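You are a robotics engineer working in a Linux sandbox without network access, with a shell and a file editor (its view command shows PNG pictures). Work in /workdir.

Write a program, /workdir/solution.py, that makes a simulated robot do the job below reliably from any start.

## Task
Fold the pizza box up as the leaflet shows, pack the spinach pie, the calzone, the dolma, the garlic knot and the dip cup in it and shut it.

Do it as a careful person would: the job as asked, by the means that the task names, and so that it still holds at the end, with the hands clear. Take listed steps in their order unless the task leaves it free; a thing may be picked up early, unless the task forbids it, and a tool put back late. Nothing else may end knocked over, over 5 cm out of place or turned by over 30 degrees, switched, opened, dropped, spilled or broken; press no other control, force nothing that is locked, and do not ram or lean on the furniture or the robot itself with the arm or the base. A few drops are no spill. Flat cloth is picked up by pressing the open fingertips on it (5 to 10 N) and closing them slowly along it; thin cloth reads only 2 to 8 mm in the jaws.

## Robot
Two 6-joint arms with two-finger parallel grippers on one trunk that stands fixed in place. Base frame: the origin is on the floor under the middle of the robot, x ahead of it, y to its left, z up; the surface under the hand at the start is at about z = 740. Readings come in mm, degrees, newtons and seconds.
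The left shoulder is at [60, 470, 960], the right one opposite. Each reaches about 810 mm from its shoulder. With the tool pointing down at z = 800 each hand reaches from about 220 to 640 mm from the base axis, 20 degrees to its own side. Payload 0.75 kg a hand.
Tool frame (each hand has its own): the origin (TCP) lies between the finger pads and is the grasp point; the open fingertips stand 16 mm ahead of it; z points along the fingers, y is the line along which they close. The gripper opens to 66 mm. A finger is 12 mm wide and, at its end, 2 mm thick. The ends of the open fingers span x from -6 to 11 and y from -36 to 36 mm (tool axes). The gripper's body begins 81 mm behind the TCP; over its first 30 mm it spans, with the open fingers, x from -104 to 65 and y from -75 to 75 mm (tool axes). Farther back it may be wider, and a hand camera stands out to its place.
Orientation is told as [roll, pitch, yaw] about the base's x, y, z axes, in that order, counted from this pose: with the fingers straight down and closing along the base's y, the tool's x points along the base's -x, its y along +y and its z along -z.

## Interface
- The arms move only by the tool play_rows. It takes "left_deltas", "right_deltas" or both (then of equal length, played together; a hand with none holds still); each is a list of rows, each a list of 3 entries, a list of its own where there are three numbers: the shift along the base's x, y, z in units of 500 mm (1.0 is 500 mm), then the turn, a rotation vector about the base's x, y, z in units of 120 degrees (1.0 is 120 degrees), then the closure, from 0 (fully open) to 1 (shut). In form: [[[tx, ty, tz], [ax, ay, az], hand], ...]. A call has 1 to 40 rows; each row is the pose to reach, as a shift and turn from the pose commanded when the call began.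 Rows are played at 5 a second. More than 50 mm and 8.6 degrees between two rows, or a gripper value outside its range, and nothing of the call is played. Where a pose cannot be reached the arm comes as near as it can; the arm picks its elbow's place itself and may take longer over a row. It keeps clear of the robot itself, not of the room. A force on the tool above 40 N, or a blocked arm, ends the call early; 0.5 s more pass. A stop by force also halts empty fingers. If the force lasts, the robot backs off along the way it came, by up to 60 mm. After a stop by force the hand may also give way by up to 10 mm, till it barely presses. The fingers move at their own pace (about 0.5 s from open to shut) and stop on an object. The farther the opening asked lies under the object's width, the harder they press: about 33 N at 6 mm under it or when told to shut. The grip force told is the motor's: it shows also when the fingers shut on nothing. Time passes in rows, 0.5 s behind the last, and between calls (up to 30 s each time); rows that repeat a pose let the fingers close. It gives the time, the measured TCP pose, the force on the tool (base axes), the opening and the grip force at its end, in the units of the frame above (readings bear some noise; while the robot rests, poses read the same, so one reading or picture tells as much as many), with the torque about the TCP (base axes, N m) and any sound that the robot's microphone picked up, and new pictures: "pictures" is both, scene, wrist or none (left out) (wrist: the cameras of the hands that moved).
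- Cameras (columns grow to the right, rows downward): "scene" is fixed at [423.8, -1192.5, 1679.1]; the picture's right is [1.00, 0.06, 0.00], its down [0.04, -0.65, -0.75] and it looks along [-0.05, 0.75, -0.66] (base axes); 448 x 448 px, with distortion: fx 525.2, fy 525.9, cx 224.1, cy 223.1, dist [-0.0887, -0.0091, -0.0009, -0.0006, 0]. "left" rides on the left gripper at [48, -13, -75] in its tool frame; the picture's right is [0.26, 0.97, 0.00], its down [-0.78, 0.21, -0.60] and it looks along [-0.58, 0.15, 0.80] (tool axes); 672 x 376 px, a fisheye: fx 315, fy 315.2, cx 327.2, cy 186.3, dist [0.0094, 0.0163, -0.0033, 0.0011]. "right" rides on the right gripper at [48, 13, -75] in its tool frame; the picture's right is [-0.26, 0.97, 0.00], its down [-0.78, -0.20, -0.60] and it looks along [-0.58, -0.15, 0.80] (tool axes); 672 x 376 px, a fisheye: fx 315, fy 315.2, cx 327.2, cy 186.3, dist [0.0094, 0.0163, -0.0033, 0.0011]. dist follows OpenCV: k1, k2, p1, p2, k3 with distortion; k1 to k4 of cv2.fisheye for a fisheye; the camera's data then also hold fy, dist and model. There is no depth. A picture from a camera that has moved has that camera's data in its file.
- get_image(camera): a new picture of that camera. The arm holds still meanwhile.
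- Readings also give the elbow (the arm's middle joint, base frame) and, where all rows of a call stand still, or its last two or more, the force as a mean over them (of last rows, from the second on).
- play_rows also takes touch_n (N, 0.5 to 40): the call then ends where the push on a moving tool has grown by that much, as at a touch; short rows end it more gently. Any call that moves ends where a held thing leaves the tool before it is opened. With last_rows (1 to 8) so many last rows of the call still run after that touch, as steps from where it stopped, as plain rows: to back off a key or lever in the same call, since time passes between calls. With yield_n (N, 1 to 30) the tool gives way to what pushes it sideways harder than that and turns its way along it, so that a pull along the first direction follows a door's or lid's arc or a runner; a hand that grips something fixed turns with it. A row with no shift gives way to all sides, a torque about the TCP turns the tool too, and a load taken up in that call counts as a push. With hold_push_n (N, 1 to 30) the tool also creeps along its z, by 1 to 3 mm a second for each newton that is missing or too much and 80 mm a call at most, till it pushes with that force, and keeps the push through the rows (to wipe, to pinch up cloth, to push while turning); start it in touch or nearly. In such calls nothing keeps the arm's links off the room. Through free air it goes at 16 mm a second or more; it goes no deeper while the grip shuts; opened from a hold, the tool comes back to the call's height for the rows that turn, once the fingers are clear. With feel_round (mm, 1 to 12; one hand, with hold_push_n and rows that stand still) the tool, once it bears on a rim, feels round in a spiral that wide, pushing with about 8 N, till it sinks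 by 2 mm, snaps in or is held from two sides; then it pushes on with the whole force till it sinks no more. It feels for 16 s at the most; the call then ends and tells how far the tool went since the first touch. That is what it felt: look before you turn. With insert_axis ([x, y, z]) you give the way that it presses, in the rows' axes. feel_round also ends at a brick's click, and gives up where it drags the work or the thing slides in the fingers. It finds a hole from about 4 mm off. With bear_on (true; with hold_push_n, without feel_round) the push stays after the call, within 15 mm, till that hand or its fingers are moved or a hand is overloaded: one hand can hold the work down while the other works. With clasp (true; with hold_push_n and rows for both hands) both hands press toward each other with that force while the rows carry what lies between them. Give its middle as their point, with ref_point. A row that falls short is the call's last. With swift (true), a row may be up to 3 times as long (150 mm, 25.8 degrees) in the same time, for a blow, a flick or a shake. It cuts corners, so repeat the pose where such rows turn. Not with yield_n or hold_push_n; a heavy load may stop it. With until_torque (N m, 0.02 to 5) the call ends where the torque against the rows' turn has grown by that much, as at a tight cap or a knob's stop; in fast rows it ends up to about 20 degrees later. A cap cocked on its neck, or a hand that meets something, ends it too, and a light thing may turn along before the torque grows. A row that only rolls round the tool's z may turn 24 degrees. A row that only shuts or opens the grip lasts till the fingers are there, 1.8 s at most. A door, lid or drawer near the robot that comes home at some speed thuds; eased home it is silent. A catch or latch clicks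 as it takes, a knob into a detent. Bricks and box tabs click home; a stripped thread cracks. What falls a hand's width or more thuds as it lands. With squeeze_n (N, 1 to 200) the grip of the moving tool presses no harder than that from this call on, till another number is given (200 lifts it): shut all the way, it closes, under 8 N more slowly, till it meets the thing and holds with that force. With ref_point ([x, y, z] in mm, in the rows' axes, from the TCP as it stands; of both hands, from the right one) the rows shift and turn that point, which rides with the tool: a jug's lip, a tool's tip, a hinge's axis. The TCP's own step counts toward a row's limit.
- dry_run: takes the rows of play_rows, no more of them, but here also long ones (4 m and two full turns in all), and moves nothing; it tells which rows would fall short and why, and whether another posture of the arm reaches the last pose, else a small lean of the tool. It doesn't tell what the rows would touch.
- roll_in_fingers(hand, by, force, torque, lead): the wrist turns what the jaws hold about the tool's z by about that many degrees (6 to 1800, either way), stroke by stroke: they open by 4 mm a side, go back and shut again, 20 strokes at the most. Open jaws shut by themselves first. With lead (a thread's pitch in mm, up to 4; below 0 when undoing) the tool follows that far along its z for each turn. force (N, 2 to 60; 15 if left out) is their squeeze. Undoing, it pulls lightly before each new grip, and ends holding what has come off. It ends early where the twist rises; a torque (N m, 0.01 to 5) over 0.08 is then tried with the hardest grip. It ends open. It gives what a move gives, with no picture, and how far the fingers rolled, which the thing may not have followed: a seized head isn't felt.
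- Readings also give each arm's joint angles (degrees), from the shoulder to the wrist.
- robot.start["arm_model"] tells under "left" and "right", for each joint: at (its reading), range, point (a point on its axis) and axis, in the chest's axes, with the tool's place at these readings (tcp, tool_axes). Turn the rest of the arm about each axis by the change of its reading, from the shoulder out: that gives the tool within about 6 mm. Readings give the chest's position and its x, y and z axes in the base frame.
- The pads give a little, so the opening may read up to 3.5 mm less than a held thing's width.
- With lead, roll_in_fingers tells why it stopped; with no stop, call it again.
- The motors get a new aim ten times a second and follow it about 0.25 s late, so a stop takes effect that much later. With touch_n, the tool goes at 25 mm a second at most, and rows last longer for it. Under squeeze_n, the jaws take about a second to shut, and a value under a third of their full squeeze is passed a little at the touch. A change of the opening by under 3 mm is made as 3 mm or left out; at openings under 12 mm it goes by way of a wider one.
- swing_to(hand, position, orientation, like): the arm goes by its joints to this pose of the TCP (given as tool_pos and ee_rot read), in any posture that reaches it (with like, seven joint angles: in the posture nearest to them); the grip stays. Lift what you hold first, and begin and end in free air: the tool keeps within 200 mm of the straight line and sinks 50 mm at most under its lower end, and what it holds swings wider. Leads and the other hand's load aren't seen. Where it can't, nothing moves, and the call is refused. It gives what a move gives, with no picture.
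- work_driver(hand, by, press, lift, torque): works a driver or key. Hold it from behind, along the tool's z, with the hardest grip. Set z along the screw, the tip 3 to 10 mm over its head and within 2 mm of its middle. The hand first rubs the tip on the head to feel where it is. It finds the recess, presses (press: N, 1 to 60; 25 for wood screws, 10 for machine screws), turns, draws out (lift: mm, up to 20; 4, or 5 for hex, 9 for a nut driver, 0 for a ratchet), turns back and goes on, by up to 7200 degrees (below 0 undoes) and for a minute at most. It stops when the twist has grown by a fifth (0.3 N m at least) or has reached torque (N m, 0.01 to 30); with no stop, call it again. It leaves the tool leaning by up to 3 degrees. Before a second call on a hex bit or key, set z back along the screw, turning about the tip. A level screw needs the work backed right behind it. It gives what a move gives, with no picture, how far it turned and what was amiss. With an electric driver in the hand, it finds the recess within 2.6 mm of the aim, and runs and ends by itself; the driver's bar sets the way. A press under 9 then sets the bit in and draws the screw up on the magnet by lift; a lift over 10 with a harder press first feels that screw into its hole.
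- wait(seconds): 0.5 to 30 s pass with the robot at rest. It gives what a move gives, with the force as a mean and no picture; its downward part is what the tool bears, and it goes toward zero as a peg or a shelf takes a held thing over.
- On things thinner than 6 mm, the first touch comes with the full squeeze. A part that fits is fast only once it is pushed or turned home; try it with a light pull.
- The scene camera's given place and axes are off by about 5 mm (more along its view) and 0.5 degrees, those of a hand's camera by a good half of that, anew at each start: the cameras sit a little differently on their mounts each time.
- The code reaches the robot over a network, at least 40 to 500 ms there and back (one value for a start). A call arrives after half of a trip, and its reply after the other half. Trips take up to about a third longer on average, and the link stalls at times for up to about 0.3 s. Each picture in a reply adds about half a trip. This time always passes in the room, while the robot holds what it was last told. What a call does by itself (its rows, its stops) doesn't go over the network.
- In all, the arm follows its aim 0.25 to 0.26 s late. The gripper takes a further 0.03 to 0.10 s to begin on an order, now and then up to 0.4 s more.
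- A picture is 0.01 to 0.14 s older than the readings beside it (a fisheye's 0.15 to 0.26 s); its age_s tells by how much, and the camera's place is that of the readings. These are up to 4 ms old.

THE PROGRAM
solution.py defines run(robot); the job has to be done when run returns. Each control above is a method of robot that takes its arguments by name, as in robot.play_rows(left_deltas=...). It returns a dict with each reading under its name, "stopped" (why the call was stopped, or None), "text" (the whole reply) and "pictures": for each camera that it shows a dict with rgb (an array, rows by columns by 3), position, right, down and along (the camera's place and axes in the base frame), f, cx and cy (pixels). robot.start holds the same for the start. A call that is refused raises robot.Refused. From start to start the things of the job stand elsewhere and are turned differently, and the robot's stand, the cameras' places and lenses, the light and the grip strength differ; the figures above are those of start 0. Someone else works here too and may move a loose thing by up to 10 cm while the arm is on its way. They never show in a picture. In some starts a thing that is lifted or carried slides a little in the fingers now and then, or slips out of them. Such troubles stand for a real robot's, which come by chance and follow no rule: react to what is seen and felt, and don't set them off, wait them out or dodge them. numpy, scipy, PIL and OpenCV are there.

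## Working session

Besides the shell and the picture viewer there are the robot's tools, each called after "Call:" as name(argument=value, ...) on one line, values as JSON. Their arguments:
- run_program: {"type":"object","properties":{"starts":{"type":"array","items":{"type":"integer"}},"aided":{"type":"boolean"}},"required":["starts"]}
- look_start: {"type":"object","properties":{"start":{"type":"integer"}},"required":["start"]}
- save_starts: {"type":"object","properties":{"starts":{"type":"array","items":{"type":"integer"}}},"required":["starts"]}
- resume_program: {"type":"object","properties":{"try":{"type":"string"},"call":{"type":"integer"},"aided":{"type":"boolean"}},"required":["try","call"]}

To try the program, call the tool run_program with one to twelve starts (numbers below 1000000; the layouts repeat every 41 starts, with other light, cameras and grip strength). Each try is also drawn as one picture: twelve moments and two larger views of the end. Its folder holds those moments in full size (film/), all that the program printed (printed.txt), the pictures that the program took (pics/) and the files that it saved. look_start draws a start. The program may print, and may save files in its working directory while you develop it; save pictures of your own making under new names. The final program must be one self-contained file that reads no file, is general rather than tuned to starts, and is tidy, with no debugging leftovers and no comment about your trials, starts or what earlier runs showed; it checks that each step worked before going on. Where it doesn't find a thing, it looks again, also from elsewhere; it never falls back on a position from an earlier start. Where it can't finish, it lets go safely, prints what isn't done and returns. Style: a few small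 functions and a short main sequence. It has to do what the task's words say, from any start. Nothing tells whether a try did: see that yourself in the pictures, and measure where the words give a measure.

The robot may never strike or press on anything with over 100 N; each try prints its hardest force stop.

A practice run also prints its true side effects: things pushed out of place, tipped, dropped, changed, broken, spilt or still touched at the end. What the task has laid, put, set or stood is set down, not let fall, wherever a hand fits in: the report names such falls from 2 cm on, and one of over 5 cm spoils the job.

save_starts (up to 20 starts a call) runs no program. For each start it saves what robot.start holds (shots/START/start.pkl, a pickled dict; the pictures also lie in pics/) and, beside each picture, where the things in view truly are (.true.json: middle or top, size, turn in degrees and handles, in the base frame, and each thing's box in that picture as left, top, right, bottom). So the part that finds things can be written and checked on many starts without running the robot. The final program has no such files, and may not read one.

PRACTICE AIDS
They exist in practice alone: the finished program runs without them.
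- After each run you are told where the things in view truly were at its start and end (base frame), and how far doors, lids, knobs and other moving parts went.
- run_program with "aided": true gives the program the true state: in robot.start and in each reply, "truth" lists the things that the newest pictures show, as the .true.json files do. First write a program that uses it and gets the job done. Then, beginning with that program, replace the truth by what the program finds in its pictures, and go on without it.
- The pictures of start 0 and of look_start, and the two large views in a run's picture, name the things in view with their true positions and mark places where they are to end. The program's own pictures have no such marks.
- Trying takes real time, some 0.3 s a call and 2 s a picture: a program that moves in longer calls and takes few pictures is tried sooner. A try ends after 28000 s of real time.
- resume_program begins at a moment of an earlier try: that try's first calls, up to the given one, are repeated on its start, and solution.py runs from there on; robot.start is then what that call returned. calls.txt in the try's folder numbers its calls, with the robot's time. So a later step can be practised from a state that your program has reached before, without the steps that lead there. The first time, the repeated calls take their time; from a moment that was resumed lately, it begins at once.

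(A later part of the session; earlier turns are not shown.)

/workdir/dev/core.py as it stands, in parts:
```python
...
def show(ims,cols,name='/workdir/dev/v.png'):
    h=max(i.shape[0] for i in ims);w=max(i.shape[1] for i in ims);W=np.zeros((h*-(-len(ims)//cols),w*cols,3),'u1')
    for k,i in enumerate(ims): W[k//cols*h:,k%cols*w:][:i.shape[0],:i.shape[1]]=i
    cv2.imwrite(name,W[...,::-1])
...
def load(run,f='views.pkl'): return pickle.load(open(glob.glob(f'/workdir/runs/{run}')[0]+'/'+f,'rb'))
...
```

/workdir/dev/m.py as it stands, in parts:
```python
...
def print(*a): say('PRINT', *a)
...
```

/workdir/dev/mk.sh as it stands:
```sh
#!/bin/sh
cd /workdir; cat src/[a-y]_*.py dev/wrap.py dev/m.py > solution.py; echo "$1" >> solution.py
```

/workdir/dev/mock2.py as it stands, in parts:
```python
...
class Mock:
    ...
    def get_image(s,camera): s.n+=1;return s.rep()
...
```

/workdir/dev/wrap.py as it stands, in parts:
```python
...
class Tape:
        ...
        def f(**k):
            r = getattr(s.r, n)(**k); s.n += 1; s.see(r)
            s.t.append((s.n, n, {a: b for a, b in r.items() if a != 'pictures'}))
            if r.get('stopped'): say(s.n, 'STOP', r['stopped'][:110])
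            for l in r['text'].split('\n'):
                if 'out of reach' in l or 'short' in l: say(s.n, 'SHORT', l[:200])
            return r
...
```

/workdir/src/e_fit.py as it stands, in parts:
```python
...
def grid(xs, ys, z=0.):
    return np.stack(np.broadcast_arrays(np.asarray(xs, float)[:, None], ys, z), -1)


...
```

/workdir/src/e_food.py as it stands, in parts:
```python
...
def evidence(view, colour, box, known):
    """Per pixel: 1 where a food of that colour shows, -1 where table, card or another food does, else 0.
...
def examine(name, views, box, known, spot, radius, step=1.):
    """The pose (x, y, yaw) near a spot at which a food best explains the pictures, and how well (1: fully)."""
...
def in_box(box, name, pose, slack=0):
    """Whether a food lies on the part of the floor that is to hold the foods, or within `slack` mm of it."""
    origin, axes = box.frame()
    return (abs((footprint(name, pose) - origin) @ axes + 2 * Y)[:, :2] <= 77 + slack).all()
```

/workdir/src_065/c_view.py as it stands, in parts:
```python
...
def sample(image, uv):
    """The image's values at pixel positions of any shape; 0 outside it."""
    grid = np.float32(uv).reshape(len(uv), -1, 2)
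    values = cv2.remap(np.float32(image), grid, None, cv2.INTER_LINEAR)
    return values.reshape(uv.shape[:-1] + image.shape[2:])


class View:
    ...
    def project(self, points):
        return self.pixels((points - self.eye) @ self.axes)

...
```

```bash
cd /workdir/dev; ls ../runs/067_start7/seek*; cat > w7.py <<'P'
from core import *
job, views, T = load('067_start7', sorted(glob.glob('/workdir/runs/067_start7/seek*'))[-2].split('/')[-1])
known={n:p for n,p in job.foods.items() if n!='calzone' and in_box(job.box,n,p,15)}
print(known.keys(), T['calzone'])
print(examine('calzone', views, job.box, known, T['calzone']['centre'], 24, 2.))
ims = []
for v in views[:11]:
    P = grid(np.arange(290, 450, 1.), np.arange(100, 260, 1.), 11.)
    im = np.uint8(sample(v.picture['rgb'], v.project(P)))[::-1, ::-1]
    e = sample(evidence(v, 'dough', job.box, known), v.project(P))[::-1, ::-1]
    ims += [np.vstack([im, np.uint8(np.dstack([127 + 127 * e] * 3))])]
show(ims, 6)
P
python3 w7.py
```

```text
../runs/067_start7/seek017.pkl
../runs/067_start7/seek263.pkl
../runs/067_start7/seek425.pkl
../runs/067_start7/seek478.pkl
../runs/067_start7/seek506.pkl
../runs/067_start7/seek517.pkl
../runs/067_start7/seek533.pkl
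../runs/067_start7/seek544.pkl
dict_keys(['dolma', 'spinach pie', 'garlic knot', 'dip cup']) {'name': 'calzone', 'centre': [365.0, 191.0, 751.0], 'size': [80.0, 41.0, 22.0], 'yaw': 17.0, 'tilt': 180, 'foot_top_z': [740.0, 762.0]}
(array([364., 187., 195.]), np.float64(0.6803537817886245))
```

```bash
cd /workdir; cat > dev/sl2.py <<'P'
import pickle,sys,glob,numpy as np
from scipy.spatial.transform import Rotation as Ro
for d in sorted(glob.glob('/workdir/runs/%s_*'%sys.argv[1])):
    t={n:r for n,k,r in pickle.load(open(d+'/tape.pkl','rb'))}; o=[]
    for l in open(d+'/out.txt'):
        w=l.split()
        if len(w)>2 and w[1] in('carry','CARRYFAIL'):
            n=int(w[0]); side='left' if ' l cost' in l else 'right'; seq=[]
            for m in range(n-7,n+1):
                r=t[m]; f=[x for x in r.get('truth',[]) if x['name'].startswith(w[2])]
                if f and 'time' in r and 3<r[side+'_gripper_force']<8 and r[side+'_width']>15:
                    seq.append((r[side+'_tool_pos'][2]-f[0]['centre'][2],f[0]['tilt'],r[side+'_width']))
            if seq:
                s=np.array(seq); dz=s[:,0]-s[0,0]
                if w[1]!='carry' or abs(dz).max()>3.5 or s[:,1].max()>14: o.append('%d %s%s dz%s tilt%s w%s'%(n,w[2][:3],'!'*(w[1]!='carry'),dz.round().astype(int).tolist(),s[:,1].astype(int).tolist(),s[:,2].round().astype(int).tolist()))
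                else: o.append('.')
    print(d.split('/')[-1],*o)
P
python3 dev/sl2.py '06[57]'
```

```text
065_start1 . . 362 dip dz[0, 0, 4, 4, 4] tilt[0, 0, 0, 0, 0] w[52, 52, 52, 52, 52] . . 411 cal dz[0, 0, 3, 3, 4, 4] tilt[0, 0, 0, 0, 0, 0] w[40, 40, 40, 40, 40, 40] .
065_start12 29 spi dz[0, 15, 14, 3] tilt[0, 3, 3, 0] w[40, 39, 39, 40] .
065_start19 . . . . . 410 cal! dz[0, 0, 2, 1] tilt[0, 0, 0, 1] w[40, 40, 40, 40]
065_start22 . . . . . .
065_start25 . . . . . . . .
065_start3 . . . . . . . .
065_start6 . . 73 cal dz[0, 0, 4, 4, 3] tilt[0, 0, 1, 1, 1] w[40, 40, 40, 40, 40] .
065_start7 . . . . . 484 gar dz[0, -1, -4, -4, -2] tilt[0, 0, 0, 0, 3] w[40, 40, 40, 40, 40] . .
067_start12 . . . . .
067_start19 . . 326 dol! dz[0, -1] tilt[0, 0] w[24, 24] 373 dol dz[0, 3, 2] tilt[180, 178, 180] w[24, 24, 24] . . . .
067_start4 . 40 dip dz[0, 0, 0, 0, 9] tilt[0, 0, 0, 1, 0] w[50, 50, 50, 50, 53] . . . . . . 407 cal! dz[0, 0] tilt[0, 0] w[40, 40] .
067_start5 . . . 342 dip dz[0, 0, 4, 3, 3] tilt[0, 0, 0, 0, 1] w[51, 51, 51, 51, 51] . .
067_start6 . 58 cal dz[0, 0, 4, 4, 4] tilt[0, 0, 1, 1, 1] w[40, 40, 40, 40, 40] . . . . 390 spi dz[0, 0, -4, -3, -3] tilt[0, 0, 1, 1, 17] w[39, 39, 39, 39, 39] 405 cal dz[0, 0, -6, -6, -6] tilt[0, 0, 1, 0, 0] w[40, 40, 40, 40, 40]
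067_start7 . . . . . 436 gar dz[0, -1, -4, -4, -4] tilt[0, 0, 1, 1, 1] w[40, 40, 40, 40, 40] 461 cal! dz[0] tilt[0] w[40] 488 cal! dz[0, 0] tilt[0, 0] w[40, 40]
067_start8 28 spi dz[0, 0, 4, 5, 4] tilt[0, 0, 1, 1, 0] w[39, 39, 39, 39, 39] . . . . .
067_start9 36 dol! dz[0, -1] tilt[0, 0] w[24, 24] 59 dol! dz[0] tilt[0] w[24] . . . . . . .
```

View /workdir/dev/v.png

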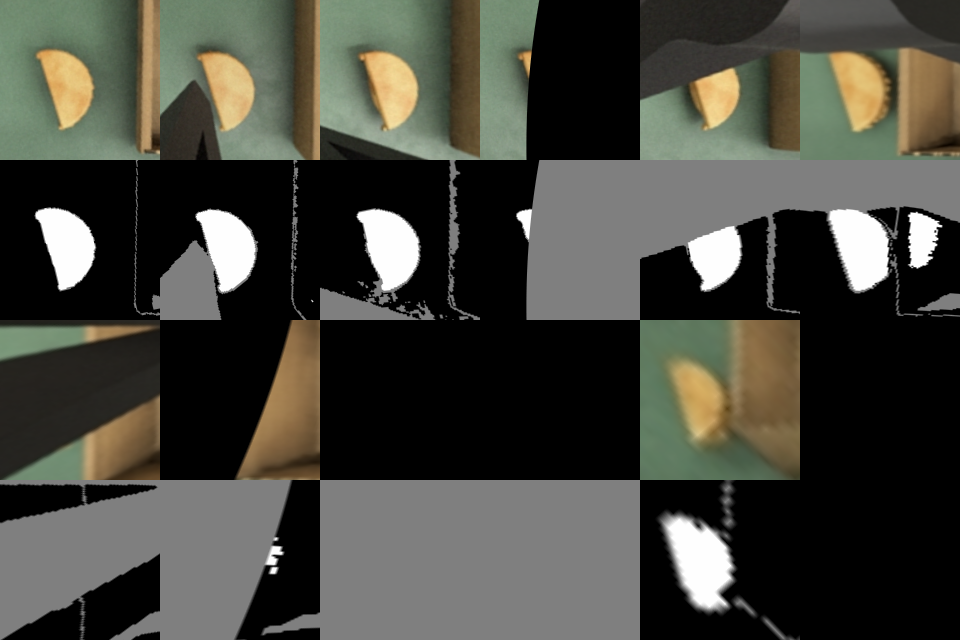

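```bash
cd /workdir; awk '$1>=228 && $1<=241' runs/067_start7/log.txt | grep -v '^ ' | grep ' F '; python3 - <<'P'
import pickle,numpy as np
def show(run,lo,hi):
    print(run)
    for n,k,r in pickle.load(open('/workdir/runs/%s/tape.pkl'%run,'rb')):
        if lo<=n<=hi and 'time' in r:
            T={x['name']:x for x in r.get('truth',[])}
            print(n,*[(np.round(r[s+'_tool_pos']).tolist(),np.round(r[s+'_wrist_force']).tolist()) for s in('left','right')],[round(T['pizza box '+a]['now']) for a in('front wall','wall top','inner wall') if 'pizza box '+a in T],T.get('pizza box',{}).get('centre'))
show('067_start7',236,241);show('067_start7',67,70);show('067_start8',55,58);show('065_start25',71,74)
P
grep -E '^(6[6-9]) ' runs/067_start7/log.txt; grep -E '^(5[4-7]) ' runs/067_start8/log.txt
```

```text
230 F [ -0 175 24.] e[-0.1 1.7 2 ] F[0 0 0.] w57.8 
231 F [ -0 175 12.] e[0.1 1.5 0.4] F[0 0 0.] w57.8 
232 F [ -0 175 4.] e[-2.8 3.3 -2.3] F[ 0 0 -7.] w57.8 
233 F [ -0 169 4.] e[-3.4 -0.4 -2 ] F[ 0 -14 -4.] w60.2 
234 F [ -3 158 39.] e[-0.5 -5.3 1.8] F[ -0 -14 -5.] w59.4 
235 F [ -3 148 49.] e[-3.8 -7.6 -0.4] F[ -0 -12 -9.] w58.6 
236 F [ -3 178 41.] e[ 1.1 -0.7 0.3] F[0 0 0.] w57.8 
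237 F [ -0 196 0.] e[-1.9 -0.5 0 ] F[0 0 0.] w0.0 
238 F [ 0 143 74.] e[-1.1 0.4 0.6] F[ 0 -2 0.] w0.0 
239 F [ 0 103 65.] e[-1.3 -1.9 0.8] F[-0 -2 -2.] w60.8 
240 F [-0 80 53.] e[-1.3 -2.5 4.4] F[-0 -1 -3.] w42.7 
067_start7
236 ([356.0, 326.0, 800.0], [5.0, -2.0, -3.0]) ([363.0, 86.0, 753.0], [-1.0, -5.0, 28.0]) [0, 20, 2] [361.0, 147.0, 741.0]
237 ([355.0, 351.0, 756.0], [-3.0, 0.0, 2.0]) ([363.0, 86.0, 753.0], [-0.0, -3.0, 25.0]) [0, 20, 2] [361.0, 147.0, 741.0]
238 ([358.0, 299.0, 830.0], [2.0, 2.0, -4.0]) ([363.0, 86.0, 753.0], [-1.0, -3.0, 26.0]) [36, 40, 10] [361.0, 147.0, 741.0]
239 ([359.0, 256.0, 822.0], [-2.0, 3.0, 5.0]) ([363.0, 87.0, 753.0], [-0.0, -2.0, 26.0]) [77, 48, 13] [361.0, 147.0, 741.0]
240 ([359.0, 231.0, 814.0], [-6.0, 5.0, 18.0]) ([363.0, 87.0, 753.0], [-0.0, -0.0, 24.0]) [90, 56, 11] [361.0, 147.0, 741.0]
241 ([361.0, 229.0, 816.0], [-0.0, 1.0, 2.0]) ([363.0, 87.0, 753.0], [0.0, 0.0, 4.0]) [91, 56, 10] [362.0, 147.0, 741.0]
067_start7
67 ([309.0, 44.0, 761.0], [-3.0, 4.0, 14.0]) ([341.0, -422.0, 1003.0], [1.0, 0.0, -0.0]) [0, 0] [329.0, -4.0, 741.0]
68 ([309.0, 44.0, 761.0], [-3.0, 5.0, 15.0]) ([410.0, -218.0, 776.0], [2.0, 0.0, 2.0]) [0, 0] [329.0, -4.0, 741.0]
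69 ([310.0, 44.0, 761.0], [-1.0, 3.0, 13.0]) ([408.0, -220.0, 759.0], [-5.0, -2.0, 16.0]) [0, 0] [329.0, -4.0, 741.0]
70 ([315.0, 57.0, 764.0], [-3.0, 4.0, 1.0]) ([411.0, -211.0, 759.0], [2.0, 1.0, -1.0]) [0, 0] [335.0, 7.0, 742.0]
067_start8
55 ([336.0, 227.0, 762.0], [-2.0, 4.0, 17.0]) ([338.0, -421.0, 1003.0], [1.0, -0.0, -0.0]) [0, 0, 0] [334.0, 168.0, 741.0]
56 ([336.0, 227.0, 762.0], [-2.0, 3.0, 18.0]) ([325.0, -64.0, 777.0], [2.0, 1.0, 2.0]) [0, 0, 0] [334.0, 168.0, 741.0]
57 ([336.0, 227.0, 762.0], [-2.0, 2.0, 16.0]) ([324.0, -66.0, 762.0], [1.0, -0.0, 20.0]) [0, 0, 0] [334.0, 168.0, 741.0]
58 ([347.0, 222.0, 762.0], [4.0, -3.0, 1.0]) ([332.0, -69.0, 762.0], [3.0, 2.0, 5.0]) [0, 0, 0] [343.0, 165.0, 741.0]
065_start25
71 ([443.0, 120.0, 760.0], [-1.0, 0.0, 16.0]) ([479.0, -372.0, 837.0], [-0.0, 0.0, 2.0]) [0, 0, 0] [426.0, 68.0, 741.0]
72 ([443.0, 120.0, 760.0], [0.0, 0.0, 16.0]) ([337.0, -144.0, 776.0], [0.0, 0.0, 2.0]) [0, 0, 0] [426.0, 68.0, 741.0]
73 ([444.0, 120.0, 760.0], [1.0, -0.0, 15.0]) ([333.0, -146.0, 760.0], [-4.0, -3.0, 16.0]) [0, 0, 0] [426.0, 68.0, 741.0]
74 ([407.0, 178.0, 763.0], [-4.0, 3.0, 2.0]) ([381.0, -109.0, 760.0], [4.0, 6.0, 2.0]) [0, 0] [417.0, 117.0, 741.0]
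66 F [307 41 20.] e[0.6 0.7 0.8] F[0 0 0.] w0.0 
67 F [307 41 4.] e[-1.3 3.6 -3.3] F[ 0 0 -10.] w0.0 
68 K [ 409 -220 20.] e[-0.9 1.7 -0.3] F[0 0 0.] w0.0 
69 K [ 409 -220 4.] e[-3.9 -1.3 -1.4] F[ 0 0 -10.] w0.0 
54 F [337 218 20.] e[-0.6 0.5 1 ] F[0 0 0.] w0.0 
55 F [337 218 4.] e[-3.1 2.8 -1.2] F[ 0 0 -10.] w0.0 
56 K [324 -61 20.] e[-0.1 2.4 0.7] F[0 0 0.] w0.0 
57 K [324 -61 4.] e[-1.3 1 1.7] F[ 0 0 -10.] w0.0 
```

```bash
cd /workdir; python3 dev/fl.py 067 'near side' 'near wing' flap; for d in runs/067_*; do grep -E 'F\[ *-?0 -14 -4.5\]|F\[ *-?0 -12 -9.\]| F \[ *-?0 196 0' $d/log.txt | sed 's/.*e\[/[/; s/F\[.*//' | tr '\n' ' '; echo; done
```

```text
[-3.8 -8.6 -0.7]  [-3.1 0.9 -0.7]  
[-6.7 -8.8 -1 ]  [-2.8 -0.1 -1.5]  
[-3.6 -5.4 0.7]  [-3 1 0.2]  
[-6.1 -8.8 -1.2]  [-3.3 0.4 -1.2]  
[-6.7 -9.7 -0.9]  [-1.4 6.9 0.1]  
[-3.8 -7.6 -0.4]  [-1.9 -0.5 0 ]  [-2.4 0 -0.7]  
[-3.6 -6.8 -0.3]  [-3.2 0.3 -0.7]  
[-5.9 -7.1 -0.8]  [-3.6 1.6 -0.7]  Traceback (most recent call last):
  File "/workdir/dev/fl.py", line 6, in <module>
    marks=[(int(l.split()[0]),l.split('== ')[1],i) for i,l in enumerate(O) if '==' in l]+[(9999,'',len(O))]
            ~~~^^^^^^^^^^^^^^
ValueError: invalid literal for int() with base 10: 't'
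```

```bash
cd /workdir; sed -i "s/if '==' in l\]/if ' == ' in l and l[0].isdigit()]/" dev/fl.py; python3 dev/fl.py 067 'near side' 'near wing' flap 'far wing'; cat > dev/x2.py <<'P'
def run(robot):
    r = robot.get_image(camera='left'); s = robot.get_image(camera='scene'); q = robot.get_image(camera='right')
    T = {x['name']: x for x in r['truth'] + s['truth']}
    open('o.txt', 'w').write(str([(k[10:], round(v['now'], 1)) for k, v in T.items() if 'now' in v]))
    a, b = r['pictures']['left']['rgb'], q['pictures']['right']['rgb']
    cv2.imwrite('both.png', np.vstack([a, b])[..., ::-1])
P
sh dev/mk.sh "$(cat dev/x2.py)"
```

```text
near side
  4     [2,5,-2]      [0,0,0]      [0,0,1]      [4,4,1]      [2,0,3] ns=95/94
  5      [4,3,0]     [0,0,-2]     [0,1,-1]      [2,2,0]      [1,1,2] ns=95/93
  6      [2,4,0]     [0,0,-1]      [1,0,1]      [4,4,0]      [1,0,3] ns=96/94
  7     [3,6,-2]     [0,0,-1]      [0,0,0]      [3,3,0]      [1,0,2] ns=96/95
  8     [3,4,-1]     [0,1,-1]      [0,0,1]      [4,3,1]     [3,-1,3] ns=96/94
  9      [2,4,0]    [-1,0,-2]      [0,0,0]      [4,3,0]      [1,0,2] ns=96/95
 12     [2,5,-1]    [-1,0,-2]      [1,0,1]      [4,4,0]      [1,0,2] ns=96/94
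 19     [3,5,-2]     [0,0,-2]     [0,0,-1]      [3,3,0]     [0,-1,2] ns=94/93
far wing
  4    [1,-1,-1]    [0,-2,-4]    [0,-3,-1]    [-2,-2,0]    [-5,2,-3] Fwg=102/102
  5    [0,-2,-2]   [-1,-2,-1]    [1,-2,-1]    [-2,-1,0]    [-2,1,-1] Fwg=96/98
  6     [0,-2,0]    [0,-1,-3]    [0,-1,-1]    [-2,-1,0]    [-3,2,-1] Fwg=98/99
  7     [0,-1,0]   [-1,-2,-3]    [1,-3,-3]    [-2,-1,0]     [-2,3,0] Fwg=96/96
  8    [0,-1,-1]   [-1,-2,-1]    [0,-2,-1]    [-3,-2,0]     [-2,2,0] Fwg=96/98
  9    [1,-2,-2]    [0,-2,-2]    [0,-2,-1]    [-3,-1,0]    [-4,1,-2] Fwg=99/100
 12     [0,-2,0]     [0,-1,0]     [0,-1,0]    [-2,-1,0]    [-3,2,-1] Fwg=95/96
 19   [-18,12,2] [-36,22,-12]    [1,-2,-1]    [0,-3,-3]    [2,-3,-4]    [-2,-1,0]    [-3,2,-1] Fwg=95/97
flap
  4    [-6,1,-2]      [0,0,0]      [0,0,1]     [-3,2,0]     [-3,7,2] flap=69/68
  5    [-4,1,-2]    [0,-1,-2]      [0,1,2]     [-3,3,0]    [-2,11,4] flap=71/70
  6    [-2,1,-2]    [0,-1,-1]      [0,0,1]     [-2,3,1]    [-2,10,4] flap=68/68
  7     [-4,3,0]     [0,0,-1]      [0,1,2]     [-3,3,0]    [-4,10,3] flap=70/70
  8    [-5,4,-1]      [0,0,0]     [0,-1,1]     [-4,2,0]    [-2,11,4] flap=71/70
  9    [-5,3,-2]    [0,-1,-1]      [0,0,1]     [-3,3,0]    [-4,11,4] flap=72/71
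 12    [-4,2,-1]     [0,0,-1]      [0,1,3]     [-3,3,0]    [-3,10,4] flap=70/69
 19    [-5,3,-1]    [0,-1,-2]      [0,1,3]     [-4,3,0]    [-3,11,4] flap=73/72
near wing
  4    [3,-4,-2]      [0,1,2]      [2,0,4]     [4,-3,0]     [3,-2,0] Nwg=96/97
  5    [2,-4,-2]    [-1,1,-1]      [0,0,1]     [2,-2,0]    [3,-1,-1] Nwg=97/97
  6    [1,-4,-2]     [0,0,-2]     [-1,0,0]     [2,-4,0]     [4,0,-1] Nwg=97/98
  7    [1,-3,-1]      [0,0,0]      [1,0,3]     [5,-5,0]     [4,-2,0] Nwg=97/98
  8     [2,-2,0]     [0,0,-1]      [0,0,0]     [2,-3,0]     [3,-1,0] Nwg=95/96
  9    [2,-6,-2]    [-1,0,-2]     [-2,0,0]     [2,-4,0]     [2,0,-1] Nwg=96/97
 12    [1,-3,-2]      [0,0,0]      [0,0,2]     [3,-3,0]      [4,0,0] Nwg=96/97
 19    [3,-3,-1]    [-1,0,-2]      [1,0,2]     [2,-3,0]    [3,-2,-1] Nwg=97/98
```

Call:
resume_program(try="067_start7", call=240, aided=true)

```text
start 7: the program ran to its end; ended at 817 s after 3 calls; force stops 1, the hardest at 40 N; side effects: side box is still touched; side box front is still touched; side box roll is still touched; side box inner is still touched; picture: runs/068_start7/film.png
truly, at the start (base frame, mm): pizza box middle [329.0, -4.0, 741.0], turned -159.0 degrees; spinach pie middle [297.0, 339.0, 751.0], turned -12.0 degrees; pizza box inside top [329.0, -6.0, 743.0], turned -159.0 degrees; calzone middle [447.0, 321.0, 751.0], turned 36.0 degrees; dolma middle [236.0, -330.0, 750.0], turned -56.0 degrees; garlic knot middle [285.0, -485.0, 751.0], turned 79.0 degrees; dip cup middle [531.0, 201.0, 752.0], turned -20.0 degrees; pizza box back wall middle [373.0, -117.0, 741.0], turned to -0.0 degrees (shut 90.0, open 0.0); pizza box right back ear middle [264.0, -159.0, 741.0], turned to 0.0 degrees (shut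 90.0, open 0.0); pizza box lid middle [414.0, -226.0, 741.0], turned to 0.0 degrees (shut 90.0, open 0.0); pizza box right side middle [220.0, -46.0, 741.0], turned to 0.0 degrees (shut 90.0, open 0.0); pizza box right lid wing middle [316.0, -267.0, 741.0], turned to 0.0 degrees (shut 90.0, open 0.0); pizza box left back ear middle [480.0, -75.0, 741.0], turned to 0.0 degrees (shut 90.0, open 0.0); pizza box left lid wing middle [515.0, -190.0, 741.0], turned to 0.0 degrees (shut 90.0, open 0.0); pizza box left side middle [437.0, 38.0, 741.0], turned to 0.0 degrees (shut 90.0, open 0.0); pizza box wall top middle [275.0, 135.0, 741.0], turned to -0.0 degrees (shut 90.0, open 0.0)
truly, at the end (base frame, mm): pizza box middle [361.0, 147.0, 741.0], turned -179.0 degrees; spinach pie middle [403.0, 466.0, 751.0], turned -2.0 degrees; pizza box inside top [361.0, 145.0, 743.0], turned -179.0 degrees; calzone middle [325.0, 465.0, 751.0], turned -179.0 degrees; dolma middle [401.0, -434.0, 750.0], turned -91.0 degrees; garlic knot middle [285.0, -485.0, 751.0], turned 79.0 degrees; pizza box inner wall middle [360.0, 215.0, 804.0], turned to 10.6 degrees (shut 90.0, open 0.0); pizza box wall top middle [360.0, 240.0, 792.0], turned to 55.8 degrees (shut 90.0, open 0.0); pizza box front wall middle [360.0, 243.0, 766.0], turned to 90.5 degrees (shut 90.0, open 0.0); pizza box back wall middle [363.0, 26.0, 741.0], turned to 0.2 degrees (shut 90.0, open 0.0); pizza box left back ear middle [426.0, 57.0, 766.0], turned to 94.1 degrees (shut 90.0, open 0.0); pizza box right back ear middle [298.0, 55.0, 766.0], turned to 94.2 degrees (shut 90.0, open 0.0); pizza box right front ear middle [297.0, 239.0, 767.0], turned to 90.1 degrees (shut 90.0, open 0.0); pizza box left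 front ear middle [422.0, 241.0, 766.0], turned to 90.1 degrees (shut 90.0, open 0.0); pizza box left side middle [452.0, 148.0, 766.0], turned to 90.4 degrees (shut 90.0, open 0.0); pizza box right side middle [269.0, 146.0, 766.0], turned to 88.8 degrees (shut 90.0, open 0.0)
truly, parts that move: pizza box back wall turns from 90 (shut) to 0 (open) degrees: -0 at the start, -4.5 to 0.2 on the way, 0.2 at the end; pizza box right back ear turns from 90 (shut) to 0 (open) degrees: 0 at the start, -70.1 to 157.7 on the way, 94.2 at the end; pizza box lid turns from 90 (shut) to 0 (open) degrees: 0 at the start, -0.1 to 3.6 on the way, -0.1 at the end; pizza box right side turns from 90 (shut) to 0 (open) degrees: 0 at the start, 0 to 158.2 on the way, 88.8 at the end; pizza box right lid wing turns from 90 (shut) to 0 (open) degrees: 0 at the start, 0 to 0.3 on the way, 0.3 at the end; pizza box left back ear turns from 90 (shut) to 0 (open) degrees: 0 at the start, -73.4 to 157.4 on the way, 94.1 at the end; pizza box left lid wing turns from 90 (shut) to 0 (open) degrees: 0 at the start, 0 to 0.5 on the way, 0.4 at the end; pizza box left side turns from 90 (shut) to 0 (open) degrees: 0 at the start, 0 to 159.3 on the way, 90.4 at the end
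```

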